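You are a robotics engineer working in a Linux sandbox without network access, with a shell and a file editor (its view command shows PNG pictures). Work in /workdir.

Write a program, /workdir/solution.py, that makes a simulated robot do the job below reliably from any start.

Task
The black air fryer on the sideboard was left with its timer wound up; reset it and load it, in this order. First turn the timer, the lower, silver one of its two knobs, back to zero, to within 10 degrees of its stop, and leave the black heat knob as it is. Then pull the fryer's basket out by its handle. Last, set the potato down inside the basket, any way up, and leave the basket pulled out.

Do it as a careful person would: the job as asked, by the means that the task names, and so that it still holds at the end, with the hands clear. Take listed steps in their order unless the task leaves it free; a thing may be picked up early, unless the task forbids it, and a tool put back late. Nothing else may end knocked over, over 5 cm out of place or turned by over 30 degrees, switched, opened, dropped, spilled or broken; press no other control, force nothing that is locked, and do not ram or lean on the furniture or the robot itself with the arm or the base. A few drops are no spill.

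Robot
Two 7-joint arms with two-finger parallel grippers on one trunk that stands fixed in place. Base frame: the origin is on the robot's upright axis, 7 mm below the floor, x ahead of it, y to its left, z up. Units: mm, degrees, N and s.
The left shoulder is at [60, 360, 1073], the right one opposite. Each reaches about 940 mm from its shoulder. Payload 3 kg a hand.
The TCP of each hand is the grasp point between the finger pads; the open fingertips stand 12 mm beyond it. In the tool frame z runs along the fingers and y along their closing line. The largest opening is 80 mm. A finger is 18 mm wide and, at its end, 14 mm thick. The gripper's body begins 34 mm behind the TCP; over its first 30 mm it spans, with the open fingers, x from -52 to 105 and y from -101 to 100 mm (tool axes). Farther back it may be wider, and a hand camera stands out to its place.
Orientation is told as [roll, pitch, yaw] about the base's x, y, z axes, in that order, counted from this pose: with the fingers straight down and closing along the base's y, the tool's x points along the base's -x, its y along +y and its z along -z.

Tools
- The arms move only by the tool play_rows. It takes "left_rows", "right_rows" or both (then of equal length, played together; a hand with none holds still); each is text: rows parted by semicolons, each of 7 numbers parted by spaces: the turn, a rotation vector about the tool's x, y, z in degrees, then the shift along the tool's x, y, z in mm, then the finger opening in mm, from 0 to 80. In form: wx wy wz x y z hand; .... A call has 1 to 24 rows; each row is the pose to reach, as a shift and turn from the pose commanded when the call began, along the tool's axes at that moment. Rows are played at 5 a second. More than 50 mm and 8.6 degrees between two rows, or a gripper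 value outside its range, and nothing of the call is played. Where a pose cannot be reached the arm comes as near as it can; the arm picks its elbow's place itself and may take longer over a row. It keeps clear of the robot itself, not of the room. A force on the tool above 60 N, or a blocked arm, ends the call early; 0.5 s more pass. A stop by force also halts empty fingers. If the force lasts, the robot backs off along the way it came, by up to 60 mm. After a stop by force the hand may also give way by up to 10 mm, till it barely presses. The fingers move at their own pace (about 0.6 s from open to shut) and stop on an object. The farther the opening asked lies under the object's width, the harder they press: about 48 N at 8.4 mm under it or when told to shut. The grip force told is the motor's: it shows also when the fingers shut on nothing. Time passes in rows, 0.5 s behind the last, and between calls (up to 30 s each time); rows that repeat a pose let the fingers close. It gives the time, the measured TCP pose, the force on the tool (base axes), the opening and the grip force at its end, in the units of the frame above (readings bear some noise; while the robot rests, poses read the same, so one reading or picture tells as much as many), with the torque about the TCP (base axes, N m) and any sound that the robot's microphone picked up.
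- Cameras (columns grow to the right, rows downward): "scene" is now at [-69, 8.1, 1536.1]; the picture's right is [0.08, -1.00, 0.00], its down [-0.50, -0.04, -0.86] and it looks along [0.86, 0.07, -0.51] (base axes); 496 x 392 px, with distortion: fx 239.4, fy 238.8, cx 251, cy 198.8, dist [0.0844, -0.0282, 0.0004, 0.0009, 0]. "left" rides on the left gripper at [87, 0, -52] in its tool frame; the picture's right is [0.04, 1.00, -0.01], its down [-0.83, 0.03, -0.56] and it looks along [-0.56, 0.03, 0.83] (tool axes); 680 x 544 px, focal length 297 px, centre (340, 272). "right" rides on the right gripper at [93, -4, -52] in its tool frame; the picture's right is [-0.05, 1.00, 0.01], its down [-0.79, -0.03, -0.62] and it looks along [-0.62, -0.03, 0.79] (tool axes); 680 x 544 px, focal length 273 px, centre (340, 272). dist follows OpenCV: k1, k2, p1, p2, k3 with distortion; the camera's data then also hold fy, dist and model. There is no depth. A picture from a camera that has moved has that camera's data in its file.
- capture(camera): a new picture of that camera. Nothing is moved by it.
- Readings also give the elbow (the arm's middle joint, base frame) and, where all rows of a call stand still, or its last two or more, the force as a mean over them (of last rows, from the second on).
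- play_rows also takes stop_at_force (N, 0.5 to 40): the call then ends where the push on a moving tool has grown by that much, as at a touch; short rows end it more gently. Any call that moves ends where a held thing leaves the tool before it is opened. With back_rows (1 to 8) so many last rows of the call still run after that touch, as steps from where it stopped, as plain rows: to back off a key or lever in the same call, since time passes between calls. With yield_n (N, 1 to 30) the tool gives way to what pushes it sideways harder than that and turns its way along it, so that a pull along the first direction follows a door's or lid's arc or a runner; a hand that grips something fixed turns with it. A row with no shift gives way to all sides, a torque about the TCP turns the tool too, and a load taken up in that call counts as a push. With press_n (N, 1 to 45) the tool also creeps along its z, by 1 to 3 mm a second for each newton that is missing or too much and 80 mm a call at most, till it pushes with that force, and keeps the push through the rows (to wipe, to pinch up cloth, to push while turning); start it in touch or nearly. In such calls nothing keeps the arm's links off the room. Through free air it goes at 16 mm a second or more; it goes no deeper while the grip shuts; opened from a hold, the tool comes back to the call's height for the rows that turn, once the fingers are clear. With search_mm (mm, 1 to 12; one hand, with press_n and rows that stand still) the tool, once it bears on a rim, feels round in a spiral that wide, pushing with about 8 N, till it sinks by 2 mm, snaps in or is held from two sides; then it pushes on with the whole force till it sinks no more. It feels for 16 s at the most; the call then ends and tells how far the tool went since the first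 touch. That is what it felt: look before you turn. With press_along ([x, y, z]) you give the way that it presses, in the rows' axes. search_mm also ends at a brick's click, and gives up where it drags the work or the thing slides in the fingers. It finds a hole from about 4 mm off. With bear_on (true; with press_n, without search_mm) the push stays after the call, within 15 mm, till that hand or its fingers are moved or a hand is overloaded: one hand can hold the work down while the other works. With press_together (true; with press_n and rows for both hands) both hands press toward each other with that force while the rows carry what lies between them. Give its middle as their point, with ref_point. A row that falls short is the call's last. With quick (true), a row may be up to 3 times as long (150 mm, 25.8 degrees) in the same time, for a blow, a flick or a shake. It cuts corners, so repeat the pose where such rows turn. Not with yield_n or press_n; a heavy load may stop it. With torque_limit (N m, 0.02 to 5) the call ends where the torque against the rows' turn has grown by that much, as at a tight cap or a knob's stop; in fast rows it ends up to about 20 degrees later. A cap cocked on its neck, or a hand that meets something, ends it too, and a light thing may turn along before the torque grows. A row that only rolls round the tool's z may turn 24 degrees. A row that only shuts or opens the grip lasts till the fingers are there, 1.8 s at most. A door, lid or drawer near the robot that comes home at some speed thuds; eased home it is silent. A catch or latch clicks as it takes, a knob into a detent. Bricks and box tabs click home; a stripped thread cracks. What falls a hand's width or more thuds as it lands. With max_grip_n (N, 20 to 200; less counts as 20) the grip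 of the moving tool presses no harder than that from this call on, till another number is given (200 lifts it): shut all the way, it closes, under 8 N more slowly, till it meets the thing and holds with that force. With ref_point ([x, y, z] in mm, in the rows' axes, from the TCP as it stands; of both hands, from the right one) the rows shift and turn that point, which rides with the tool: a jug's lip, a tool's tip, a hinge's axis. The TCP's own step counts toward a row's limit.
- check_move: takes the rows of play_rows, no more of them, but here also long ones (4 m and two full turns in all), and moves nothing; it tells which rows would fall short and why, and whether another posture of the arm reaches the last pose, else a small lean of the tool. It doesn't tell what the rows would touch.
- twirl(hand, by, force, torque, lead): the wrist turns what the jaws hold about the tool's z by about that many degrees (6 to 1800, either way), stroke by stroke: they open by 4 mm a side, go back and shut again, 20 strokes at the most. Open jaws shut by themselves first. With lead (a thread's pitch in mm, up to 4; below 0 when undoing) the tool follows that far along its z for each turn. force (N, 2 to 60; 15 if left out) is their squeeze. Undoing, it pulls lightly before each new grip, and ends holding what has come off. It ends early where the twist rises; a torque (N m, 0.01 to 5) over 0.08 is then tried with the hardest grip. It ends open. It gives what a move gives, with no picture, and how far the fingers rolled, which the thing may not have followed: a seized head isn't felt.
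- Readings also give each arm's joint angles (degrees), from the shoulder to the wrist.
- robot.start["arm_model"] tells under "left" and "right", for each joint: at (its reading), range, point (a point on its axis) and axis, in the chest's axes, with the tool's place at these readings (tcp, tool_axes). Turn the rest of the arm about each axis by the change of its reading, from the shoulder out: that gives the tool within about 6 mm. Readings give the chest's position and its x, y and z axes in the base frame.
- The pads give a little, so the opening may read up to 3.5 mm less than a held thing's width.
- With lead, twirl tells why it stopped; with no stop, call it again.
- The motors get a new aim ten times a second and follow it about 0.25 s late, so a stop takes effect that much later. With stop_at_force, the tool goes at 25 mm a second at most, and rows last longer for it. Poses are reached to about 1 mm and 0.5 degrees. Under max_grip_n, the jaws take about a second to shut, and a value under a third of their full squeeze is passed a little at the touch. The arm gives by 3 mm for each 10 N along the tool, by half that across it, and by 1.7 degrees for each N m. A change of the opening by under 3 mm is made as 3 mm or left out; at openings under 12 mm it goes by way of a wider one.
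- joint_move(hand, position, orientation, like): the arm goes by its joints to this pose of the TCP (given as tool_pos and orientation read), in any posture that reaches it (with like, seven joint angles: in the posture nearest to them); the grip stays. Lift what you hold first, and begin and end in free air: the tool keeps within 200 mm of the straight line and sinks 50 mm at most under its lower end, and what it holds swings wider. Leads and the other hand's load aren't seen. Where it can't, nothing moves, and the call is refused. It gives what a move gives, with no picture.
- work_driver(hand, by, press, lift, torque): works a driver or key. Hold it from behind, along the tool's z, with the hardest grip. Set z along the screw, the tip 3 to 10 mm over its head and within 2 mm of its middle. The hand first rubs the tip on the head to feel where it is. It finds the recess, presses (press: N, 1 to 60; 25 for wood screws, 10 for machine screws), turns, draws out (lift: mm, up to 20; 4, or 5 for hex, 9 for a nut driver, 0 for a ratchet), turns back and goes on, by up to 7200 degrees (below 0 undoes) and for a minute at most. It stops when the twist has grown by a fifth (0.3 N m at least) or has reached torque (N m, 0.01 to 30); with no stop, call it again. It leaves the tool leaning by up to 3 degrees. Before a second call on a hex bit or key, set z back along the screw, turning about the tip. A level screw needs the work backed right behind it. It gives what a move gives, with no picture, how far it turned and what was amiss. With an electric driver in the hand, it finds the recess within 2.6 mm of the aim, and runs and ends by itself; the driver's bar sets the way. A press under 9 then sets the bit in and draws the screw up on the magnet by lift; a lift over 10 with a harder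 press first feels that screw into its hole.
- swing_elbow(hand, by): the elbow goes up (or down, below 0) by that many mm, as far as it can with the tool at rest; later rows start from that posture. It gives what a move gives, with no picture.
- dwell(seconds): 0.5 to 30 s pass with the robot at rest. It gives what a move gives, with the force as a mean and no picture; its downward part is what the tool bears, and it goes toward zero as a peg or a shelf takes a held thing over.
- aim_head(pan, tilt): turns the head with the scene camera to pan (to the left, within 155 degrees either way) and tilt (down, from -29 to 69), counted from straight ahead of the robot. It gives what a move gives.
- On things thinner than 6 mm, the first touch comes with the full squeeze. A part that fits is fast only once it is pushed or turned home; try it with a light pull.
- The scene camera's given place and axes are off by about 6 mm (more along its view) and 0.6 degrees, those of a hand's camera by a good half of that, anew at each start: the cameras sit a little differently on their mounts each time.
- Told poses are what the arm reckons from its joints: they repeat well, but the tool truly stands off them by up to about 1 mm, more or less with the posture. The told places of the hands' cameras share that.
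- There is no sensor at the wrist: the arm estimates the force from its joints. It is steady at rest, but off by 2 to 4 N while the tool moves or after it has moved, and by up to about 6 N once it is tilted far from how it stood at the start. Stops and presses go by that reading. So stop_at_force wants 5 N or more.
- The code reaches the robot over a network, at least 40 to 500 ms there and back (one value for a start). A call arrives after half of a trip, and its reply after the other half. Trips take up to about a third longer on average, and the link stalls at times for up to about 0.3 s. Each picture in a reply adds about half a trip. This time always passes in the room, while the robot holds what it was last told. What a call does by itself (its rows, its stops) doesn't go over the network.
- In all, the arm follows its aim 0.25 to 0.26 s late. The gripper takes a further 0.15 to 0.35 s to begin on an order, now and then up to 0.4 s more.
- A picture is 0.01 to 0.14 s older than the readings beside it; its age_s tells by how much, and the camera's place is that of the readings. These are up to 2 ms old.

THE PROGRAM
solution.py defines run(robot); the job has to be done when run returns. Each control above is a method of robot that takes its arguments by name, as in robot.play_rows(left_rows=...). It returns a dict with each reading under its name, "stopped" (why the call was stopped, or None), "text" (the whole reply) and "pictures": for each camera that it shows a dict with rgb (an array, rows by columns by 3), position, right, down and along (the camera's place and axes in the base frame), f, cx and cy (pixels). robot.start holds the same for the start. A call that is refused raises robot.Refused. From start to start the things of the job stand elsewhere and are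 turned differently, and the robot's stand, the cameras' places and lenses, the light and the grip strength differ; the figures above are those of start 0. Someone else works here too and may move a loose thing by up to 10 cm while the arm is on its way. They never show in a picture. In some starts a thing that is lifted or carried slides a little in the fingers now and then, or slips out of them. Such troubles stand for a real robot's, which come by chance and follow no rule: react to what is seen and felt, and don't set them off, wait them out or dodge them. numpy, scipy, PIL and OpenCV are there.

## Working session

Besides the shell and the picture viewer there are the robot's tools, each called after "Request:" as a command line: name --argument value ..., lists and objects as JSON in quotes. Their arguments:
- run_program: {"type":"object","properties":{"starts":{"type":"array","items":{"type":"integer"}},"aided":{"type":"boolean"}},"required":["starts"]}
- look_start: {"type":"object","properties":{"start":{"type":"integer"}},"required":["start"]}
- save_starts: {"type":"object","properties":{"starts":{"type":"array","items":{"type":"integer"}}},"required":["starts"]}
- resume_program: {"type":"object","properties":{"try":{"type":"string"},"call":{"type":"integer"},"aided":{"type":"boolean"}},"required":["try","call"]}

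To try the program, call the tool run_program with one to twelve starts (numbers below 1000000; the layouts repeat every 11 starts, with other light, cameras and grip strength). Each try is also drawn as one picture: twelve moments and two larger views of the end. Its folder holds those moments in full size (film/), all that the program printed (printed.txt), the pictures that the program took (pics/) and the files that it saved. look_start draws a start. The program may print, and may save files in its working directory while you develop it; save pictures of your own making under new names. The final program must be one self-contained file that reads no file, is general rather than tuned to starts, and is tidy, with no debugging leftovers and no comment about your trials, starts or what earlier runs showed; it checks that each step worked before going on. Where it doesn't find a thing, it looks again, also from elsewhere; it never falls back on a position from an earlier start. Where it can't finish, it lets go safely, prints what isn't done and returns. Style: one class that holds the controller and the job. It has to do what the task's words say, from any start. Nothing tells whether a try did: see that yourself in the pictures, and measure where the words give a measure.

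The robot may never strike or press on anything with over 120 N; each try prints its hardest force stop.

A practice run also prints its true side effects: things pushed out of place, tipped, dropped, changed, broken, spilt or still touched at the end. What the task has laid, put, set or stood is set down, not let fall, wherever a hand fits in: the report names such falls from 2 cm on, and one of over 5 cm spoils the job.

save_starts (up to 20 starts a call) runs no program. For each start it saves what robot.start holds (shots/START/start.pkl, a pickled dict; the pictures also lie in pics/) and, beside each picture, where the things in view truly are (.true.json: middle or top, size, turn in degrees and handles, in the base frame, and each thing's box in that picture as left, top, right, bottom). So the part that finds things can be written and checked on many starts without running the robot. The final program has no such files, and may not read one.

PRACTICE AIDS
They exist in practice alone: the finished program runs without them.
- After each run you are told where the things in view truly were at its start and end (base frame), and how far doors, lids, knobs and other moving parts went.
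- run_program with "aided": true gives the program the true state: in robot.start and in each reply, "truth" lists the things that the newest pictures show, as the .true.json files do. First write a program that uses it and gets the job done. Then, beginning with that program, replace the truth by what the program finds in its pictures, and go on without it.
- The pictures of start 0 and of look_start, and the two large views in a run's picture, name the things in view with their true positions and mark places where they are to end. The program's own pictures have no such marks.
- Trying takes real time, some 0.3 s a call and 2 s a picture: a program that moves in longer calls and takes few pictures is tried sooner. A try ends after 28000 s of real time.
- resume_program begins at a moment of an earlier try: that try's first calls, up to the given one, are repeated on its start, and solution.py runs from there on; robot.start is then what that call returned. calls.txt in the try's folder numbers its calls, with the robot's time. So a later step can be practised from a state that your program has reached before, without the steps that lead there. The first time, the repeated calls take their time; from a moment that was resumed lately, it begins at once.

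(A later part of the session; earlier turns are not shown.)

```bash
cd /workdir && cp dev/core.py solution.py && wc -l solution.py && python3 -c "import solution" && cat solution.py | sed -n 1,520p
```

```text
1001 solution.py
"""Turn the air fryer's timer to zero, pull its basket out and set the potato down in it.

The left hand does the work; the right one holds the fryer down if the basket runs stiffly.
Places are told in the fryer's frame: its origin is the middle of the timer knob, x runs into
the fryer, y to the left and z up (mm). A hand pose has six numbers: the TCP's place, the
fingers' lean from straight down toward +x and toward +y, and the spin about the upright that
comes before the lean, 0 being camera toward +x (degrees).
"""
from contextlib import contextmanager

import cv2
import numpy as np
from scipy import ndimage
from scipy.optimize import least_squares
from scipy.spatial.transform import Rotation

UP = np.array([0.0, 0.0, 1.0])

# The robot, in the base frame.
SHOULDERS = {"left": np.array([60.0, 360.0, 1073.0]), "right": np.array([60.0, -360.0, 1073.0])}
LEAST_SPIN = {"left": -100, "right": 100}  # the wrists wind opposite ways
ARM_SPAN = 717.0  # from the shoulder to the wrist's middle, at the most
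WRIST_BACK, WRIST_OUT, WRIST_RADIUS = 207.0, 88.0, 49.0
RIGHT_HAND_REST = [270, -360, 1350, 0, 0, 180]
LEVEL_POSTURE = [30, 25, 10, 110, -125, 60, -30]  # suits knob and handle
DOWN_POSTURE = [25, -25, -10, 115, -10, 80, -150]  # suits the worktop
MOUNT_DOUBT = np.array([2.5, 2.5, 3.5, 0.3, 0.3, 0.3])
LEAST_FIT = 0.75  # the share of edges that must lie where the model has them

# The fryer's build, in its own frame.
TIMER_FACE = -8.6
TIMER_WIDTH = 34.0
TIMER_SLACK = 8.0  # degrees
HANDLE = np.array([-35.0, 0.0, -118.0])
HANDLE_WIDTH = 30.0
TRAVEL = 200.0
BASKET_SIDE = 110.0
TUB_RIM = -73.0
TUB_FLOOR = -181.0
WORKTOP = -215.0

# A basket that takes more than this pull may drag the fryer along, which is then held down (N).
EASY_PULL = 9.0
HOLD_DOWN = 38

# The grip on the potato (N), and heights over what it lies on.
POTATO_GRIP = 40
POTATO_MIDDLE = 21.0
GRASP_HEIGHT = 25.0
LONGEST_DROP = 30.0  # where the hand gets no deeper

# Hand poses from which the camera sees the fryer's panel or the worktop, and one clear of everything.
FRONT_VIEW = [-220, 30, 20, 86, 12, 8]
PANEL_VIEW = [-130, 0, 70, 65, 6, 5]
ROLLED_VIEWS = [[-130, -50, 10, 85, 31, 95], [-130, 20, 10, 85, -7, -80]]
WORKTOP_VIEWS = [[-160, 240, 55, 20, 0, 0], [-160, 0, 55, 25, 0, 0], [-200, 300, 120, 30, 20, 35]]
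CLEAR = [-230, 200, 150, 10, 0, 0]

# The hand fits into the open basket only along its diagonal, with the camera in the near corner.
ENTRY = np.array([[-61.5, 4.5, -15, 31, 2.5, 136], [-42.5, 6.5, -65, 28.5, 4, 132],
                  [-27.5, 6.5, -95, 32, 7.5, 139], [-24, 7.5, -118, 31.5, 5, 141.5],
                  [-31.5, 0, -140, 24.5, 1.5, 137], [-41, -0.5, -162, 14.5, 1, 136.5]])

# The right hand comes over the fryer's top from straight in front of it.
WAY_TO_TOP = np.array([[-480, -90, 270, 0, 0, 190], [-420, -20, 260, 15, 0, 355],
                       [-150, 0, 200, 55, 0, 355], [60, -8, 155, 60, 5, 360]], float)


def turned(yaw):
    """Matrices of turns about the upright."""
    return Rotation.from_rotvec(np.multiply.outer(yaw, UP), degrees=True).as_matrix()


def tool_axes(poses):
    """The tool's axes, as columns, at these hand poses."""
    flat = np.reshape(poses, (-1, 6))
    lean = Rotation.from_rotvec(flat[:, [4, 3, 5]] * [1, -1, 0], degrees=True).as_matrix()
    return (lean @ turned(flat[:, 5]) * [1, -1, -1]).reshape(np.shape(poses)[:-1] + (3, 3))


def shifted(poses, by):
    poses = np.array(poses, float)
    poses[..., :3] += by
    return poses


def backed(poses, by):
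    """The poses drawn back along the fingers."""
    return shifted(poses, -tool_axes(poses)[..., 2] * by)


def level(place, roll=0.0):
    """The pose with the fingers toward the fryer and the camera on top, rolled clockwise."""
    return np.array([*place, 90.0, 0.0, -roll])


def search(score, mean, cover, rounds=8, count=100):
    """Cross-entropy search for the vector with the best score; gives both."""
    chance = np.random.default_rng(0)
    mean = np.array(mean, float)
    best = mean
    for _ in range(rounds):
        tries = np.vstack([best, chance.multivariate_normal(mean, cover, count)])
        scores = score(tries)
        elite = tries[np.argsort(-scores)[:count // 8]]
        cover = 0.6 * (elite - mean).T @ (elite - mean) / len(elite) + 0.25 * cover
        best, mean = elite[0], elite.mean(0)
    return best, scores.max()


def box_edges(low, high, step=15):
    """Points along the edges of a box."""
    lines = [np.linspace(a, b, int(np.ceil((b - a) / step)) + 1) for a, b in zip(low, high)]
    points = np.stack(np.meshgrid(*lines), -1).reshape(-1, 3)
    return points[((points == low) | (points == high)).sum(1) >= 2]


def ring(count):
    angles = np.arange(count) * 2 * np.pi / count
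    return np.column_stack([np.cos(angles), np.sin(angles)])


def patch_of_plane(origin, axes, xs, ys):
    """A table of points: the origin plus so much of each of two axes."""
    return origin + np.stack(np.meshgrid(xs, ys, indexing="ij"), -1) @ axes


def over(ground, xs, ys):
    """A table of points as high as the middle of a potato that lies on this ground."""
    return patch_of_plane((ground + POTATO_MIDDLE) * UP, np.eye(3)[:2], xs, ys)


def remounted(picture, mount):
    """The picture with its camera shifted and turned in the camera's own axes."""
    axes = np.column_stack([picture["right"], picture["down"], picture["along"]])
    right, down, along = (axes @ Rotation.from_rotvec(mount[3:], degrees=True).as_matrix()).T
    return dict(picture, position=picture["position"] + axes @ mount[:3], right=right, down=down, along=along)


def project(picture, points):
    """Pixels of points in the base frame."""
    rays = points - picture["position"]
    depth = np.maximum(rays @ picture["along"], 1.0)
    x, y = rays @ picture["right"] / depth, rays @ picture["down"] / depth
    if "dist" in picture:
        k1, k2, p1, p2, k3 = picture["dist"]
        square = np.minimum(x * x + y * y, 2.5)
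        gain = 1 + square * (k1 + square * (k2 + square * k3)) + 2 * (p1 * y + p2 * x)
        x, y = x * gain + p2 * square, y * gain + p1 * square
    return np.stack([x * picture["f"] + picture["cx"], y * picture.get("fy", picture["f"]) + picture["cy"]], -1)


def sample(image, pixels):
    """The image's values at a table of pixels; NaN outside it."""
    pixels = np.clip(pixels, -9, 9999).astype(np.float32)
    return cv2.remap(image, pixels, None, cv2.INTER_LINEAR, borderValue=(np.nan,) * 4)


def prepared(picture):
    """The picture with smoothed layers: grey, its logarithm, and the log ratios R/G and G/B."""
    rgb = cv2.GaussianBlur(picture["rgb"].astype(np.float32), (0, 0), 0.7)
    grey = rgb.mean(2)
    return dict(picture, grey=grey, shade=np.log(grey + 25), tint=-np.diff(np.log(rgb + 12), axis=2))


class FryerJob:
    """The controller and the job. A step that cannot be done raises RuntimeError."""

    def __init__(self, robot):
        self.robot = robot
        self.state = dict(robot.start)
        self.fryer = np.zeros(4)  # the timer's place and the fryer's yaw, base frame
        self.mount = np.zeros(6)  # how the left camera sits off its told place
        self.white = np.zeros(2)  # the tint of the silver knob in the left camera
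        self.potato_tan = 0.42  # a low guess, until the potato has been seen
        self.opening = 80.0
        self.carrying = False
        self.pulled = 0.0  # how far the basket stands out
        self.stiff = False  # whether the basket may drag the fryer along
        self.timer_zeroed = False
        self.loaded = False
        self.neighbours = []  # blocks that stand out beside the fryer
        self.free_spot = None  # the middle of the free stretch of worktop
        place, axes = self.tool()
        self.camera_place = (robot.start["pictures"]["left"]["position"] - place) @ axes

    @property
    def basket_out(self):
        return self.pulled > TRAVEL - 3

    # ---------------------------------------------------------------- the job

    def run(self):
        try:
            self.rest_right_hand()
            self.find_fryer()
            self.measure_fryer()
            self.zero_timer()
            self.survey_worktop()
            self.load()
        except (RuntimeError, self.robot.Refused) as trouble:
            print(f"Cannot go on: {trouble}")
        try:
            self.withdraw()
        except (RuntimeError, self.robot.Refused) as trouble:
            print(f"The hand may not be clear: {trouble}")
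        steps = {"turning the timer to zero": self.timer_zeroed,
                 "pulling the basket out": self.basket_out,
                 "setting the potato in the basket": self.loaded}
        missing = [step for step, done in steps.items() if not done]
        print("Not done: " + ", ".join(missing) if missing else "Done: " + ", ".join(steps))

    def rest_right_hand(self):
        """Draw the idle hand in toward the trunk, then aside."""
        x, y, _ = self.tool("right")[0]
        inward = [RIGHT_HAND_REST[0], y * RIGHT_HAND_REST[0] / x, *RIGHT_HAND_REST[2:]]
        self.go(inward, RIGHT_HAND_REST, hand="right")

    def find_fryer(self):
        """Find the fryer from afar, turning the head if need be, until two views agree on it."""
        pictures = [prepared(picture) for picture in self.robot.start["pictures"].values()]
        guess = self.spot_fryer(pictures)
        for pan in (0, 40, -40, 80, None):
            self.aim_camera(guess[:3])
            pictures += [self.capture("scene"), self.capture("left")]
            guess = self.spot_fryer(pictures[-2:], guess)
            likeness = [self.likeness(picture, guess[None])[0] for picture in pictures]
            if likeness[-1] > 0.55 and max(likeness[:-1]) > 0.6 and max(likeness) > 0.82:
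                break
            if pan is None:
                raise RuntimeError("the air fryer is not to be seen")
            self.go([350, 420 + pan, 1330, 0, 0, 180])
            self.call("aim_head", pan=pan, tilt=32)
            pictures = [self.capture("scene"), self.capture("left")]
            guess = self.spot_fryer(pictures)
        self.fryer = guess

    def measure_fryer(self):
        """Measure the fryer's place and the camera's seat in close views with the hand rolled both ways."""
        self.swing_to(FRONT_VIEW, LEVEL_POSTURE)
        for shift in ([0, 0, 0], [-15, 10, 20], [-25, -10, -10]):
            views = [self.sight_fryer(FRONT_VIEW)]
            for pose in shifted([ROLLED_VIEWS[0], PANEL_VIEW, ROLLED_VIEWS[1]], shift):
                self.go(pose)
                views.append(self.capture("left"))
            if self.fit_fryer(views, with_mount=True):
                return
        raise RuntimeError("the close views of the fryer do not agree")

    def zero_timer(self):
        """Turn the timer back in strokes short enough to keep the hand off the handle."""
        squeeze, torque = 25, 0.45
        for _ in range(5):
            self.go(level([-60, 0, 0], 30))
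            angle = self.read_timer(self.look())
            while angle > 4:
                stroke = min(angle + 1, 66)
                self.turn_timer(stroke, squeeze, torque)
                before, angle = angle, self.read_timer(self.look())
                if before - angle < stroke / 2:
                    squeeze, torque = squeeze + 12, torque + 0.2
                    break
            self.go(level([-120, 0, 20]), grip=80)
            self.timer_zeroed = self.read_timer(self.recheck_fryer()) < TIMER_SLACK
            if self.timer_zeroed:
                return
        raise RuntimeError("the timer does not go back to zero")

    def turn_timer(self, stroke, squeeze, torque):
        self.go(level([-30, 0, 0], stroke / 2), grip=50)
        blocked = self.move(level([-6, 0, 0], stroke / 2), step=5, stop_at_force=8)
        if not blocked and abs(self.shut(squeeze) - TIMER_WIDTH) < 6:
            rolls = np.linspace(0, -stroke, int(stroke / 3) + 2)[1:]
            self.play([[0, 0, roll, 0, 0, 0, 0] for roll in rolls], torque_limit=torque)
        self.open(50)
        self.go(backed(self.pose(), 35), step=15)

    def load(self):
        """Look at the potato and do the next thing that is due, until it is seen in the basket.

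        A potato that is in the basket's way, or that could not be taken well with the basket
        out, is first set aside on the free stretch of the worktop.
        """
        for _ in range(16):
            outline = self.find_potato()
            grasp, sure = self.plan_grasp(outline, TRAVEL)
            ready = grasp is not None and (sure or np.linalg.norm(outline.mean(0) - self.free_spot) < 30)
            if not self.basket_out:
                if ready and np.abs(outline[:, 1]).min() > BASKET_SIDE + 15:
                    self.slide_basket(TRAVEL)
                    continue
                grasp, ready = self.plan_any_grasp(outline), False
            if grasp is None:
                if self.pulled < 50:
                    raise RuntimeError("the hand has no room to take the potato")
                self.slide_basket(20)
            elif not self.pick(grasp, outline):
                continue
            elif not ready:
                self.set_aside(grasp, outline)
            else:
                self.set_in_basket(grasp)
                self.inspect()
                if self.loaded:
                    return
        raise RuntimeError("the potato did not get into the basket")

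    def slide_basket(self, goal):
        """Slide the basket until it stands `goal` mm out, unless the potato has come into its way.

        The stretches are short until it is sure that the basket moves and not the whole fryer.
        """
        way = np.sign(goal - self.pulled)
        self.travel([-220, 120, 70, 20, 0, 0])
        self.swing_to(FRONT_VIEW, LEVEL_POSTURE)
        picture = self.recheck_fryer()
        home, longest = self.fryer[:2], 12
        for _ in range(14):
            potato = self.spot_on_worktop(picture)
            if way > 0 and potato is not None and np.abs(potato[:, 1]).min() < BASKET_SIDE + 5:
                return
            before, stretch = self.pulled, min(abs(goal - self.pulled), longest)
            handle = self.work_handle(way, stretch)
            picture = self.recheck_fryer()
            self.pulled = min(HANDLE[0] - self.to_fryer(handle)[0], TRAVEL)
            if before + way * stretch > TRAVEL - 1 and self.pulled > TRAVEL - 6:
                self.pulled = TRAVEL
            if way * (goal - self.pulled) < 3:
                return
            moved = way * (self.pulled - before) > stretch / 2
            dragged = np.linalg.norm(self.fryer[:2] - home)
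            if dragged > 20 or (self.stiff and not moved):
                break
            self.stiff = self.stiff or dragged > 3 or not moved
            longest = TRAVEL if moved and (self.top_in_reach() or not self.stiff) else 20
        raise RuntimeError(f"the basket sticks {self.pulled:.0f} mm out")

    def work_handle(self, way, stretch):
        """Grip the handle, pull (way 1) or push (way -1) it and let go; gives its place, base frame."""
        handle = HANDLE - [self.pulled, 0, 0]
        self.go(level([handle[0] - 65, 0, 45]), level(handle - [65, 0, 0]), level(handle - [35, 0, 0]), grip=60)
        self.move(level(handle), step=5, stop_at_force=8)
        start = self.pose()
        if start[0] < handle[0] - 3 or abs(self.shut(80) - HANDLE_WIDTH) > 6:
            raise RuntimeError("the fingers did not find the basket's handle")
        self.stiff = self.stiff or self.feel_pull(way) > EASY_PULL
        if self.stiff and self.top_in_reach():
            with self.fryer_held_down():
                self.draw_handle(way, start[0] - way * stretch, give=26)
        else:
            self.draw_handle(way, start[0] - way * stretch)
        self.pulled += (start - self.pose())[0]
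        clear = backed(self.pose(), 45)
        self.go(clear, shifted(clear, 160 * UP), grip=80)
        return self.to_base(HANDLE - [self.pulled, 0, 0])

    def feel_pull(self, way):
        """The force against a tug so short that the arm gives way before the fryer does."""
        at_rest = np.array(self.state["left_contact_force"])
        self.go(shifted(self.pose(), [-way * 6.5, 0, 0]), step=2)
        return way * (self.state["left_contact_force"] - at_rest) @ turned(self.fryer[3])[:, 0]

    def draw_handle(self, way, end, give=0):
        """Get the gripped handle going, take it gently on to x = `end` or to its stop, and let go.

        `give` is how far the arms may bend before the basket follows.
        """
        rest = way * (self.pose()[0] - end)
        self.move(shifted(self.pose(), [-way * (min(rest, 20) + give), 0, 0]), step=3, stop_at_force=40)
        for _ in range(4):
            rest = way * (self.pose()[0] - end)
            if rest > 1.5:
                self.move(shifted(self.pose(), [-way * (rest + 4 + give / 2), 0, 0]), step=3, stop_at_force=8)
        if self.state["left_gripper_width"] < HANDLE_WIDTH - 6:
            raise RuntimeError("the fingers slid off the basket's handle")
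        self.open(60)

    @contextmanager
    def fryer_held_down(self):
        """Keep the right hand's fingertips pressed on the fryer's top, then take that hand back."""
        resting = self.pose("right")
        try:
            self.go(*WAY_TO_TOP, hand="right", step=25)
            self.move(shifted(WAY_TO_TOP[-1], -40 * UP), hand="right", step=3, stop_at_force=6)
            down = -UP @ self.tool("right")[1]
            self.play([[0] * 7] * 8, "right", press_n=HOLD_DOWN, press_along=down.tolist(), bear_on=True)
            if self.state["right_contact_force"][2] < HOLD_DOWN / 2:
                raise RuntimeError("the right hand does not bear on the fryer")
            yield
        finally:
            self.move(shifted(self.pose("right"), 40 * UP), hand="right", step=10)
            passed = WAY_TO_TOP[WAY_TO_TOP[:, 0] < self.pose("right")[0] - 40]
            self.go(*passed[::-1], resting, hand="right", step=25)

    def pick(self, grasp, outline):
        """Take the potato, if it still lies where it was seen, and lift it a little."""
        self.travel(backed(grasp, 65), grip=80)
        if not self.still_there(outline):
            return False
        self.move(grasp, step=5, stop_at_force=6)
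        if self.pose()[2] < grasp[2] + 6 and self.shut(POTATO_GRIP) > 30:
            self.carrying = True
            self.move(shifted(backed(grasp, 15), 10 * UP), step=8)
            if self.holds():
                return True
        self.open(80)
        self.go(backed(grasp, 65), step=15)
        return False

    def set_aside(self, grasp, outline):
        """Set the held potato down on the free stretch, as it lay but pointing at the wall."""
        length = np.linalg.svd(outline - outline.mean(0), full_matrices=False)[2][0]
        turns = np.arange(-180.0, 181.0, 10.0)
        flat = turned(turns)[:, :2, :2]
        places = np.tile([*self.free_spot, grasp[2]], (len(turns), 1))
        poses = np.column_stack([places, flat @ grasp[3:5], grasp[5] + turns])
        ease = np.minimum(self.ease(shifted(poses, 25 * UP)), 14)
        goal = poses[np.argmax(3 * ease + 10 * np.abs(flat @ length)[:, 0] - np.abs(turns) / 40)]
        self.travel(shifted(goal, 25 * UP))
        if self.holds():
            self.move(shifted(goal, -4 * UP), step=3, stop_at_force=5)
        self.release()
        self.go(backed(self.pose(), 65), step=15)

    def set_in_basket(self, grasp):
        """Lower the held potato onto the basket's floor, let go and come out the same way."""
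        for touch in (6, 11):
            path = self.plan_entry()
            self.travel(path[0])
            if not self.holds():
                return
            self.call("dwell", seconds=0.5)
            self.move(*path[1:], step=5, stop_at_force=touch)
            height = self.pose()[2]
            if not self.holds() or height - TUB_FLOOR < grasp[2] - WORKTOP + LONGEST_DROP:
                self.release()
            self.go(*[pose for pose in path[:0:-1] if pose[2] > height + 3], path[0], step=10)
            if not self.carrying:
                return
            self.recheck_fryer()
        raise RuntimeError("the hand does not get down into the basket")

    def inspect(self):
        """Look whether the potato lies in the basket and the timer is still at zero."""
        self.travel(PANEL_VIEW, grip=80)
        picture = self.recheck_fryer()
        self.timer_zeroed = self.read_timer(picture) < TIMER_SLACK
        tub = over(TUB_FLOOR, np.arange(30.0, 270) - self.pulled, np.arange(-BASKET_SIDE, BASKET_SIDE))
        self.loaded = self.spot_potato(picture, tub, faintest=0.5) is not None

    def withdraw(self):
        """Set down what is held, let go and take the hand away from the things."""
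        if self.holds():
            over_worktop = np.array([*self.free_spot, WORKTOP + 60, 20, 0, 0])
            self.travel(over_worktop)
            self.move(shifted(over_worktop, -42 * UP), step=3, stop_at_force=5)
        if self.opening < 80:
            self.release()
            self.move(backed(self.pose(), 50), step=5, stop_at_force=10)
        if self.fryer.any():
            self.travel(CLEAR, grip=80)

    # ---------------------------------------------------------------- moving

    def call(self, control, **arguments):
        reply = getattr(self.robot, control)(**arguments)
        self.state.update(reply)
        return reply

    def play(self, rows, hand="left", **options):
        """Play rows; gives why they were stopped, or None."""
        text = ";".join(" ".join(f"{value:.2f}" for value in row) for row in rows)
        return self.call("play_rows", **{hand + "_rows": text}, **options)["stopped"]

    def to_base(self, points):
        return np.asarray(points) @ turned(self.fryer[3]).T + self.fryer[:3]

    def to_fryer(self, points):
        return (points - self.fryer[:3]) @ turned(self.fryer[3])

    def tool(self, hand="left"):
        """The measured place and axes of a tool, base frame."""
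        turn = Rotation.from_euler("xyz", self.state[hand + "_orientation"], degrees=True)
        return np.array(self.state[hand + "_tool_pos"]), turn.as_matrix() * [-1, 1, -1]

    def pose(self, hand="left"):
        """A hand's measured pose."""
        place, axes = self.tool(hand)
        axes = turned(-self.fryer[3]) @ axes
        side = max(np.hypot(*axes[:2, 2]), 1e-9)
        lean = axes[:2, 2] / side * np.degrees(np.arctan2(side, -axes[2, 2]))
        x, y, _ = axes[:, 0] @ tool_axes([0, 0, 0, *lean, 0])
        least = LEAST_SPIN[hand]
        return np.array([*self.to_fryer(place), *lean, least + (-np.degrees(np.arctan2(y, x)) - least) % 360])

    def move(self, *goals, hand="left", grip=None, step=35, **options):
        """Take a hand through poses at `step` mm a row; gives why it was stopped, or None."""
        if grip is not None:
            self.opening = grip
        opening = self.opening if hand == "left" else 0
        path = [self.pose(hand)]
        for goal in goals:
            way = goal - path[-1]
            turn = np.hypot(*way[3:5]) + abs(way[5])
            count = max(np.linalg.norm(way[:3]) / step, turn / min(8, step / 2))
            path.extend(np.linspace(path[-1], goal, int(count) + 2)[1:])
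        path = np.array(path + path[-1:])
        axes = tool_axes(path)
        for first in range(0, len(path) - 1, 24):
            rows = slice(first + 1, first + 25)
            turns = Rotation.from_matrix(axes[first].T @ axes[rows]).as_rotvec(degrees=True)
            shifts = (path[rows, :3] - path[first, :3]) @ axes[first]
            stopped = self.play(np.column_stack([turns, shifts, np.full(len(turns), opening)]), hand, **options)
            if stopped or np.abs(self.pose(hand) - path[rows][-1]).max() > 15:
                return stopped or "a place is out of the arm's reach"
        return None

    def go(self, *goals, **options):
        """Move through free air and make sure of arriving, unless the potato is lost on the way."""
        stopped = self.move(*goals, **options)
```

```bash
cd /workdir && sed -n 520,1100p solution.py
```

```text
        stopped = self.move(*goals, **options)
        lost = self.carrying and not self.holds()
        if stopped and not lost:
            raise RuntimeError(stopped)

    def travel(self, goal, **options):
        """Go to a pose by a way that keeps the hand off the things.

        If the arm does not get there, it rises into free air, unwinds and tries once more.
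        """
        try:
            self.go(*self.plan_route(goal), step=25, **options)
        except RuntimeError:
            self.move(*self.plan_route([*CLEAR[:3], *self.pose()[3:]]), step=25, stop_at_force=15)
            if self.room(self.pose()) < 60:
                raise
            self.swing_to(CLEAR, DOWN_POSTURE)
            self.go(*self.plan_route(goal), step=25, **options)

    def swing_to(self, pose, posture):
        """Go by the joints to a pose in free air, ending near the given joint angles."""
        axes = turned(self.fryer[3]) @ tool_axes(pose)
        orientation = Rotation.from_matrix(axes * [-1, 1, -1]).as_euler("xyz", degrees=True)
        reply = self.call("joint_move", hand="left", position=self.to_base(pose[:3]).tolist(),
                          orientation=orientation.tolist(), like=posture)
        if reply["stopped"]:
            raise RuntimeError(reply["stopped"])

    def aim_camera(self, target):
        """Turn the hand where it is, so that its camera looks toward a place."""
        place = self.pose()[:3]
        way = target - place
        bearing = np.clip(np.arctan2(way[1], way[0]), -0.9, 0.9)
        lean = np.clip(np.degrees(np.arctan2(np.hypot(*way[:2]) + 100, -way[2])) - 34, 0, 35)
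        self.move([*place, lean * np.cos(bearing), lean * np.sin(bearing), 180 + np.degrees(bearing)])

    def shut(self, force):
        """Shut the fingers; gives the width of what they hold."""
        self.opening = 0
        self.play([[0] * 7] * 5, max_grip_n=force)
        return self.state["left_gripper_width"]

    def open(self, width):
        self.opening, self.carrying = min(width, 80), False
        self.play([[0, 0, 0, 0, 0, 0, self.opening]] * 3)

    def release(self):
        self.open(self.state["left_gripper_width"] + 18)

    def holds(self):
        """Whether the potato is still between the fingers."""
        if self.carrying and self.state["stopped"]:
            self.shut(POTATO_GRIP)
        self.carrying = self.carrying and self.state["left_gripper_width"] > 20
        return self.carrying

    # ---------------------------------------------------------------- planning

    def hand_points(self):
        """Points on the hand, its camera and what is carried, tool frame."""
        bottom = np.array([[12, -100, -35], [18, 0, -34], [12, 100, -35]])
        top = np.array([[18, -91, -97], [31, 0, -100], [27, 94, -99]])
        plug = np.array([[4, -101, -124]])
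        edges = [(bottom[:2], bottom[1:]), (top[:2], top[1:]), (bottom, top), (bottom[:1], plug), (top[:1], plug)]
        shell = np.vstack([np.linspace(start, end, 9).reshape(-1, 3) for start, end in edges])
        finger = np.vstack([box_edges([-9, 40, -6], [9, 54, 12], 20), box_edges([-10, 50, -34], [10, 66, -24], 20)])
        camera = Rotation.from_euler("y", -38, degrees=True).apply(box_edges([-26, -13, 0], [0, 13, 30], 10))
        parts = [shell, shell * [-1, 1, 1], finger, finger * [1, -1, 1], camera + [110, 0, -69],
                 box_edges([-52, -15, -82], [-30, 15, -45], 20), box_edges([35, -13, -88], [75, 13, -58], 20),
                 box_edges([40, -32, -150], [88, 32, -118], 32) @ turned(45.0).T]
        if self.carrying:
            parts += [np.c_[ring(8) * [42, 30], np.zeros(8)], np.c_[ring(8) * [28, 18], np.full(8, 28)]]
        return np.vstack(parts)

    def wrist(self, poses, hand="left"):
        """The wrist's middle, and the way from the tool's axis to it, which is toward the shoulder."""
        along = tool_axes(poses)[..., 2]
        on_axis = poses[..., :3] - WRIST_BACK * along
        way = np.cross(along, np.cross(self.to_fryer(SHOULDERS[hand]) - on_axis, along))
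        return on_axis + WRIST_OUT * way, way

    def wrist_balls(self, poses):
        """The middles of balls that fill the wrist and the end of the forearm."""
        along = tool_axes(poses)[..., 2]
        middle, way = self.wrist(poses)
        return np.stack([poses[..., :3] - back * along for back in (135, 170, 205, 245)]
                        + [middle + side * np.cross(way, along) for side in (-10, 20, 50, 80)], axis=-1)

    def blocks(self, out):
        """What the hand must keep off, with the basket so far out: (low corner, high corner, corner radius, hollow)."""
        return [([48 - out, -90, -185], [252 - out, 90, TUB_RIM], 27, True),  # tub
                ([22 - out, -BASKET_SIDE, -185], [44 - out, BASKET_SIDE, -43], 0, False),  # basket's front
                ([-45 - out, -15, -164], [22 - out, 15, -62], 0, False),  # handle
                ([19, -126, -36], [300, 126, 130], 85, False),  # body
                ([13, -40, -34], [30, 40, 100], 0, False),  # panel
                ([-12, -20, -20], [15, 20, 81], 0, False),  # knobs, with a margin
                ([15, 115, WORKTOP], [400, 1000, 130], 0, False),  # the row that the fryer stands in
                ([15, -400, WORKTOP], [400, -115, 130], 0, False)] + self.neighbours

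    def clearances(self, poses, pulled):
        """How far each part of hand and wrist is from the things; the worktop counts as 10 mm lower."""
        balls = self.wrist_balls(poses)
        points = np.concatenate([balls, tool_axes(poses) @ self.hand_points().T + poses[..., :3, None]], axis=-1)
        x, y, z = np.moveaxis(points.astype(np.float32), -2, 0)
        gaps = z - WORKTOP + 10
        for low, high, radius, hollow in self.blocks(pulled):
            dx = np.maximum(low[0] - x, x - high[0]) + radius
            dy = np.maximum(low[1] - y, y - high[1]) + radius
            dz = np.maximum(low[2] - z, z - high[2])
            side = np.where((dx > 0) & (dy > 0), np.sqrt(dx * dx + dy * dy), np.maximum(dx, dy)) - radius
            if hollow:
                side = np.abs(side - 9) - 9
            corner = (side > 0) & (dz > 0)
            gaps = np.minimum(gaps, np.where(corner, np.sqrt(side * side + dz * dz), np.maximum(side, dz)))
        gaps[..., :balls.shape[-1]] -= WRIST_RADIUS
        return gaps

    def room(self, poses, pulled=None):
        return self.clearances(poses, self.pulled if pulled is None else pulled).min(-1)

    def reach(self, poses):
        """About how many mm the left arm has to spare in stretching, folding and rolling its wrist."""
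        middle, way = self.wrist(poses)
        span = np.linalg.norm(middle - self.to_fryer(SHOULDERS["left"]), axis=-1)
        x, y, _ = np.moveaxis(np.einsum("...i,...ij->...j", way, tool_axes(poses)), -1, 0)
        roll = poses[..., 5] - 360 + (np.degrees(np.arctan2(y, x)) - poses[..., 5]) % 360
        spin = np.abs(poses[..., 5] - 80)
        return np.min([ARM_SPAN - span, span - 260, 2 * (roll + 206), 2 * (100 - roll), 2 * (165 - spin)], axis=0)

    def top_in_reach(self):
        """Whether the right arm is long enough to hold the fryer down."""
        middle = self.to_base(self.wrist(WAY_TO_TOP[-1], "right")[0])
        return np.linalg.norm(middle - SHOULDERS["right"]) < ARM_SPAN + 5

    def ease(self, poses, pulled=None):
        """The hand's room at these poses, less what the arm lacks in reach."""
        return self.room(poses, pulled) + np.minimum(self.reach(poses), 0)

    def plan_route(self, goal):
        """Poses that lead to the goal: straight if there is room, else by two places between
        which the hand turns. A load is kept low and over the worktop."""
        start, goal = self.pose(), np.array(goal, float)
        wanted = min(20, self.room(np.array([start, goal])).min() - 1)
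        if self.room(np.linspace(start, goal, 40)).min() >= wanted:
            return [goal]

        def corners(vias):
            poses = np.tile([start, start, goal, goal], (len(vias), 1, 1))
            poses[:, 1:3, :3] = vias.reshape(-1, 2, 3)
            return poses

        def along(poses, counts):
            return np.concatenate([np.linspace(poses[:, leg], poses[:, leg + 1], count, axis=1)
                                   for leg, count in enumerate(counts)], axis=1)

        def score(vias):
            poses = corners(vias)
            path = along(poses, (8, 14, 8))
            lack = np.maximum(wanted - self.room(path), 0) - np.minimum(self.reach(path) + 10, 0)
            cost = np.linalg.norm(np.diff(poses[..., :3], axis=1), axis=2).sum(1) / 50
            if self.carrying:
                cost += np.maximum(self.free_spot[0] - poses[:, 1:3, 0], 0).sum(1) / 20 + poses[:, 1, 2] / 100
            return -lack.max(1) - lack.mean(1) - cost

        hub = [*self.free_spot, max(start[2], goal[2])] if self.free_spot is not None else FRONT_VIEW[:3]
        high = [[min(pose[0], -120), pose[1], max(pose[2], 0)] for pose in (start, goal)]
        for seed in (np.r_[hub[:2], start[2], hub[:2], goal[2]], np.r_[hub, hub], np.ravel(high)):
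            poses = corners(search(score, seed, np.eye(6) * 35 ** 2, rounds=7, count=48)[0][None])
            if self.room(along(poses, (30, 50, 30))).min() >= min(wanted - 2, 8):
                return poses[0, 1:]
        raise RuntimeError("there is no free way for the hand")

    def plan_grasp(self, outline, pulled):
        """The best grasp that the hand has room for, or None, and whether it is a sure one."""
        middle = outline.mean(0)
        tangents = np.roll(outline, -4, 0) - np.roll(outline, 4, 0)
        pitch, tilt = (grid.ravel() for grid in np.meshgrid(np.arange(-40.0, 51, 10), [-14.0, -7, 0, 7, 14]))
        poses, costs = [], []
        for spin in np.arange(-60.0, 241, 5):
            flat = turned(spin)[:2, :2]
            across, closing = ((outline - middle) @ flat).T
            pad = np.flatnonzero(np.abs(across) < 9)
            ends = pad[[closing[pad].argmin(), closing[pad].argmax()]]
            width = np.ptp(closing[ends])
            if width > 75:
                continue
            sides = [tangents[pad[closing[pad] * side > 0]].sum(0) @ flat for side in (1, -1)]
            slant = sum(np.degrees(np.arctan2(abs(y), abs(x))) ** 2 for x, y in sides)
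            place = [*(middle + flat[:, 1] * closing[ends].mean()), WORKTOP + GRASP_HEIGHT]
            leans = np.column_stack([pitch, tilt]) @ flat.T
            grasps = np.column_stack([np.tile(place, (len(leans), 1)), leans, np.full(len(leans), spin)])
            poses.append(shifted(grasps, np.outer(np.maximum(0.9 * np.abs(tilt) - 4, 0), UP)))
            costs.append(slant / 80 + width + (pitch / 12) ** 2 + (tilt / 4) ** 2 + abs(spin - 90) / 100)
        if not poses:
            return None, False
        poses, costs = np.vstack(poses), np.concatenate(costs)
        ease = np.min([self.ease(backed(poses, back), pulled) for back in (0, 30, 65)], axis=0)
        costs = costs - costs.min() + np.maximum(14 - ease, 0) + 1000 * (ease < 6)
        best = costs.argmin()
        return (poses[best] if ease[best] >= 6 else None), costs[best] < 7

    def plan_any_grasp(self, outline):
        """A grasp as things stand, in a tight place a little off the potato's middle, or None."""
        for shift in ([0, 0], [-8, 0], [-5, -7], [-5, 7], [-15, 0], [-13, -7], [-13, 7]):
            grasp = self.plan_grasp(outline + shift, self.pulled)[0]
            if grasp is not None:
                return grasp
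        return None

    def plan_entry(self):
        """The way down into the basket, bent to the arm's reach and as deep as there is room."""
        heights = np.linspace(ENTRY[0, 2], ENTRY[-1, 2], 30)
        guides = np.column_stack([np.interp(-heights, -ENTRY[:, 2], values) for values in ENTRY.T])
        path, bend = [], np.zeros(6)
        for guide in guides:
            def score(poses):
                return np.minimum(self.ease(poses), 6) - ((poses - guide - 0.8 * bend) ** 2).sum(1) / 40

            pose = search(score, guide + bend, np.diag([2.0, 2, 0, 1.5, 1.5, 1.5]) ** 2, 10, 80)[0]
            if self.ease(pose) < 1:
                break
            path.append(pose)
            bend = pose - guide
        if not path or path[-1][2] > TUB_FLOOR + GRASP_HEIGHT + LONGEST_DROP:
            raise RuntimeError("the hand has no room in the basket")

    # ---------------------------------------------------------------- seeing

    def capture(self, camera):
        return prepared(self.call("capture", camera=camera)["pictures"][camera])

    def look(self):
        """A picture from the left hand, with the camera's seat put right."""
        return remounted(self.capture("left"), self.mount)

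    @staticmethod
    def likeness(picture, fryers):
        """How well (-1 to 1) the picture shows the grey panel with its two knobs at these places."""
        y, z = (grid.ravel() for grid in np.meshgrid(np.arange(-70.0, 71, 7), np.arange(-35.0, 92, 7)))
        face = np.column_stack([np.full(len(y), 17.0), y, z])
        axes = turned(fryers[:, 3])
        eye = np.einsum("ni,nij->nj", picture["position"] - fryers[:, :3], axes)[:, None]
        on_knobs = face[:, 1:] + (eye[..., 1:] - face[:, 1:]) * 20 / np.maximum(17 - eye[..., :1], 1)
        model = 0.42 * np.clip(0.5 + np.minimum(37 + 0.217 * z - np.abs(y), z + 34) / 5, 0, 1)
        for height, shade in ((0, 1.0), (60, 0.2)):
            share = np.clip(0.5 + (17.5 - np.linalg.norm(on_knobs - [0, height], axis=-1)) / 5, 0, 1)
            model = model + share * (shade - model)
        seen = sample(picture["shade"], project(picture, face @ axes.transpose(0, 2, 1) + fryers[:, None, :3]))
        shared = (seen * model).mean(1) - seen.mean(1) * model.mean(1)
        return np.nan_to_num(shared / np.sqrt((seen.var(1) + 0.002) * model.var(1))) * (eye[:, 0, 0] < -50)

    @staticmethod
    def knob_guesses(picture):
        """Places and yaws that the fryer would have if a bright round spot were its timer."""
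        spots = []
        for radius in (2.5, 4, 6.5, 10, 16, 25):
            fine, coarse = (cv2.GaussianBlur(picture["shade"], (0, 0), blur) for blur in (radius / 2, radius))
            blob = fine - coarse
            dy, dx = np.gradient(blob)
            (dyy, dxy), dxx = np.gradient(dy), np.gradient(dx, axis=1)
            roundness = -((dxx + dyy) / 2 + np.hypot((dxx - dyy) / 2, dxy)) * radius ** 2
            peaks = np.argwhere(blob == ndimage.maximum_filter(blob, int(2 * radius)))
            spots += [(roundness[row, column], column, row, radius) for row, column in peaks]
        spots = np.array(sorted(spots)[-80:])
        lens = np.diag([picture["f"], picture.get("fy", picture["f"]), 1.0])
        lens[:2, 2] = picture["cx"], picture["cy"]
        flat = cv2.undistortPoints(spots[:, None, 1:3].copy(), lens, np.array(picture.get("dist", np.zeros(5))))[:, 0]
        rays = picture["along"] + flat @ np.array([picture["right"], picture["down"]])
        depths = TIMER_WIDTH / 2 * picture["f"] / spots[:, 3:] * np.geomspace(0.65, 1.5, 9)
        places = (picture["position"] + rays[:, None] * depths[..., None]).reshape(-1, 3)
        bearings = np.degrees(np.arctan2(places[:, 1], places[:, 0]))
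        return np.vstack([np.column_stack([places, bearings + off]) for off in (-30, -15, 0, 15, 30)])

    def spot_fryer(self, pictures, hint=None):
        """The fryer's place and yaw that suit the pictures best."""
        def score(fryers, views=pictures):
            near = (np.hypot(fryers[:, 0], fryers[:, 1]) < 1200) & (fryers[:, 2] > 700)
            return near * sum(np.maximum(self.likeness(view, fryers), 0) ** 5 for view in views)

        found = [] if hint is None else [search(score, hint, np.diag([15.0, 15, 15, 6]) ** 2)]
        for picture in pictures:
            guesses = self.knob_guesses(picture)
            scores = score(guesses, [picture])
            for _ in range(2):
                guess = guesses[scores.argmax()]
                sight = np.append(guess[:3] - picture["position"], 0)
                found.append(search(score, guess, np.diag([5.0, 5, 5, 8]) ** 2 + np.outer(sight, sight) / 400))
                beside = np.cross(guesses[:, :3] - guess[:3], sight[:3] / np.linalg.norm(sight))
                scores[np.linalg.norm(beside, axis=1) < 30] = -1
        return max(found, key=lambda pair: pair[1])[0]

    @staticmethod
    def panel_edges():
        """Edge points of knobs and panel: place, outward way, thickness, and 1 if brighter outside."""
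        edges = [[-6.7, 16.4 * y, 16.4 * z, 0, y, z, 5.8, -1] for y, z in ring(24)]
        edges += [[-1.8, 18.5 * y, 59.5 + 18.5 * z, 0, y, z, 4.0, 1] for y, z in ring(24)]
        edges += [[15.6 + 0.067 * z, side * (37.0 + 0.217 * z), z, 0, side * 0.98, -0.2, 1.3, -1]
                  for z in np.linspace(-20, 80, 16) for side in (1, -1)]
        edges += [[13.5, y, -34.1, 0, 0, -1, 1.3, -1] for y in np.linspace(-18, 18, 6)]
        edges += [[22.7, y, 99.6, 0, 0, 1, 1.3, -1] for y in np.linspace(-38, 38, 10)]
        return np.array(edges)

    def fit_fryer(self, views, with_mount=False):
        """Fit the fryer's place, and if asked the camera's seat, to the panel's edges; gives whether they fit."""
        places, outward, thickness, sign = np.split(self.panel_edges(), [3, 6, 7], axis=1)
        lengthwise = np.cross([1, 0, 0], outward)

        def drawn(view, values):
            view, axes = remounted(view, values[4:] if with_mount else self.mount), turned(values[3])
            sight = (view["position"] - values[:3]) @ axes - places
            rim = places + thickness * [1, 0, 0] * ((sight * outward).sum(1, keepdims=True) > 0)
            pixels = project(view, rim @ axes.T + values[:3])
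            normals = (project(view, (rim + lengthwise) @ axes.T + values[:3]) - pixels)[:, ::-1] * [1, -1]
            return pixels, normals / np.linalg.norm(normals, axis=1, keepdims=True)

        def measured(view, values, span):
            pixels, normals = drawn(view, values)
            steps = np.arange(-span, span + 0.1, 0.25)
            grey = sample(view["grey"], pixels[:, None] + normals[:, None] * steps[:, None])
            slope = ndimage.gaussian_filter1d(grey, 3, axis=1, order=1, mode="nearest")
            slope = np.nan_to_num(slope * sign / (grey.mean(1, keepdims=True) + 25))
            offsets = steps[slope.argmax(1), None]
            return pixels + normals * offsets, normals * (slope.max(1, keepdims=True) > 0.006)

        def misses(values):
            return np.concatenate([((drawn(view, values)[0] - pixels) * normals).sum(1)
                                   for view, (pixels, normals) in zip(views, found)])

        def residuals(values):
            return np.r_[misses(values) * weights, values[4:] / MOUNT_DOUBT[:len(values) - 4]]

        best = LEAST_FIT
        for guess in (self.fryer, self.spot_fryer([remounted(views[0], self.mount)], self.fryer)):
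            for spans in ((6, 3, 3), (12, 6, 3, 3), (20, 12, 6, 3, 3)):
                values = np.r_[guess, np.zeros(6 * with_mount)]
                for span in spans:
                    found = [measured(view, values, span) for view in views]
                    weights = 1 / np.hypot(1, 3 * misses(values) / span)
                    values = least_squares(residuals, values, loss="soft_l1").x
                errors = np.abs(misses(values))
                share = np.mean((errors > 0) & (errors < 1.2))
                if share > best:
                    best, self.fryer, self.mount = share, values[:4], values[4:] if with_mount else self.mount
        return best > LEAST_FIT

    def sight_fryer(self, pose):
        """Fit the fryer's place to the view from this pose, or else from near it; gives that view."""
        for shift in ([0, 0, 0], [-15, 25, 10], [-15, -25, 10], [-30, 0, 30]):
            self.go(shifted(pose, shift))
            view = self.capture("left")
            if self.fit_fryer([view]):
                return view
        raise RuntimeError("the fryer's panel is not seen where it should be")

    def recheck_fryer(self):
        """Look whether the fryer has shifted, and follow it if so; gives the picture."""
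        before = self.fryer
        view = self.sight_fryer(PANEL_VIEW)
        if np.abs(self.fryer - before).max() < 1.2:
            self.fryer = before
        return remounted(view, self.mount)

    def read_timer(self, picture):
        """The way that the timer's red line points, clockwise from its zero at the top; NaN if it is not seen."""
        steps = np.arange(-15.0, 15.1, 0.25)
        face = patch_of_plane([TIMER_FACE, 0, 0], np.eye(3)[1:], steps, steps)
        inside = np.linalg.norm(face[..., 1:], axis=2) < 15
        tint = np.nan_to_num(self.seen_at(picture, "tint", face))[inside]
        self.white = np.median(tint, axis=0)
        red = tint[:, 0] - self.white[0]
        line = face[inside][red > max(red.max() / 2, 0.08), 1:]
        if len(line) < 40:
            return np.nan
        way = np.linalg.eigh(np.cov(line.T))[1][:, 1]
        y, z = way * np.sign(way @ line.mean(0))
        return np.degrees(np.arctan2(-y, z))

    def seen_at(self, picture, layer, points):
        """What a layer of the picture shows at a table of places."""
        return sample(picture[layer], project(picture, self.to_base(points)))

    def survey_worktop(self):
        """Follow the far edge of the light cloth along the worktop, up to where something covers it."""
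        self.go(WORKTOP_VIEWS[0])
        xs, ys = np.arange(0.0, -220, -2), np.arange(120.0, 560, 2)
        shade = self.seen_at(self.look(), "shade", over(WORKTOP, xs, ys))
        light = ndimage.grey_closing(np.nan_to_num(shade), 7) > np.nanpercentile(shade, [10, 80]) @ [0.65, 0.35]
        light = ndimage.binary_opening(light, np.ones((10, 1)))
        edge = np.where(light.any(0), xs[light.argmax(0)], xs[-1])
        slope = np.median((edge[40:] - edge[:-40]) / 80)
        line = slope * ys + np.median(edge - slope * ys)
        covered = ndimage.binary_opening(edge < line - 25, np.ones(12))
        covered &= np.cumsum(~covered[::-1])[::-1] < 10
        end = float(ys[covered.argmax()] if covered.any() else ys[-1])
        front = float(np.median(edge[covered][:20]) if covered.any() else xs[-1])
        self.neighbours = [([front - 3, end - 2, WORKTOP], [400, 1000, 130], 0, False),
                           ([front - 45, end + 50, WORKTOP], [400, 1000, 300], 0, False),
                           ([-400, -600, WORKTOP], [400, -220, 900], 0, False)]
        middle = (110 + end) / 2
        self.free_spot = np.array([np.interp(middle, ys, line) - 45, middle])

    def tan_at(self, picture, points):
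        """How strongly a table of places shows a potato's colour."""
        red, yellow = np.moveaxis(self.seen_at(picture, "tint", points) - self.white, 2, 0)
        return cv2.GaussianBlur(np.minimum(yellow + red / 2, 4 * red + 0.1), (0, 0), 1.0)

    def spot_potato(self, picture, points, faintest=0.66):
        """The outline of the best tan patch of a potato's size on a table of places 1 mm apart, or None."""
        tan = self.tan_at(picture, points)
        seen = np.isfinite(tan)
        tan = np.nan_to_num(tan)
        cores = ndimage.minimum_filter(tan, 17)
        disc = cv2.getStructuringElement(cv2.MORPH_ELLIPSE, (13, 13))
        for _ in range(6):
            seed = np.unravel_index(cores.argmax(), cores.shape)
            if cores[seed] < faintest * self.potato_tan:
                break
            for share in (0.65, 0.82):
                patches = cv2.morphologyEx((tan > share * cores[seed]).astype(np.uint8), cv2.MORPH_OPEN, disc)
                labels = cv2.connectedComponents(patches)[1]
                patch = (labels == labels[seed]).astype(np.uint8)
                border = cv2.dilate(patch, disc) > patch
                contour = cv2.findContours(patch, cv2.RETR_EXTERNAL, cv2.CHAIN_APPROX_NONE)[0][0]
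                solid = patch.sum() > 0.85 * cv2.contourArea(cv2.convexHull(contour))
                stands_out = np.median(tan[border & seen]) < cores[seed] - 0.08 if (border & seen).any() else False
                if 1200 < patch.sum() < 8000 and max(cv2.minAreaRect(contour)[1]) < 140 and solid and stands_out:
                    return ndimage.gaussian_filter1d(points[contour[:, 0, 1], contour[:, 0, 0]], 2, axis=0, mode="wrap")
            cores[patch > 0] = 0
        return None

    def spot_on_worktop(self, picture):
        outline = self.spot_potato(picture, over(WORKTOP, np.arange(-260.0, 70), np.arange(-220.0, 720)))
        if outline is None or outline[:, 0].mean() < self.free_spot[0] - 90:
            return None
        return outline[:, :2]

    def still_there(self, outline):
        """Whether the camera sees the potato in line with the middle of this outline."""
        picture = self.look()
        middle = np.append(outline.mean(0), WORKTOP + POTATO_MIDDLE)
        across = np.linalg.svd([self.to_fryer(picture["position"]) - middle])[2][1:]
        steps = np.arange(-80.0, 81)
        seen = self.spot_potato(picture, patch_of_plane(middle, across, steps, steps))
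        return seen is not None and np.linalg.norm(seen.mean(0) - middle) < 11

    def plan_view(self, target):
        """A pose with the camera as nearly straight over a place as room and reach allow."""
        usual = np.array([target[0] - 65, target[1], 10, 20, 0, 0])

        def score(poses):
            camera = poses[:, :3] + tool_axes(poses) @ self.camera_place
            off = np.linalg.norm(camera[:, :2] - target, axis=1)
            return np.minimum(self.ease(poses), 22) - off / 8 - (((poses - usual)[:, 2:] / [30, 8, 8, 20]) ** 2).sum(1)

        return search(score, usual, np.diag([15.0, 15, 20, 4, 4, 10]) ** 2, 8, 64)[0]

    def find_potato(self):
        """The potato's outline as seen from straight above."""
        if self.opening < 80:
            self.open(80)
        for view in [None] + 2 * WORKTOP_VIEWS:
            if view is not None:
                self.travel(view)
            outline = self.spot_on_worktop(self.look())
            for _ in range(4):
                if outline is None:
                    break
                target = outline.mean(0)
                self.travel(self.plan_view(target))
                picture = self.look()
                outline = self.spot_on_worktop(picture)
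                if outline is not None and np.linalg.norm(outline.mean(0) - target) < 25:
                    core = over(WORKTOP, *(outline.mean(0)[:, None] + np.arange(-8, 9)))
                    self.potato_tan = np.nanmedian(self.tan_at(picture, core))
                    return outline
        raise RuntimeError("the potato is not to be seen on the worktop")


def run(robot):
    FryerJob(robot).run()
```

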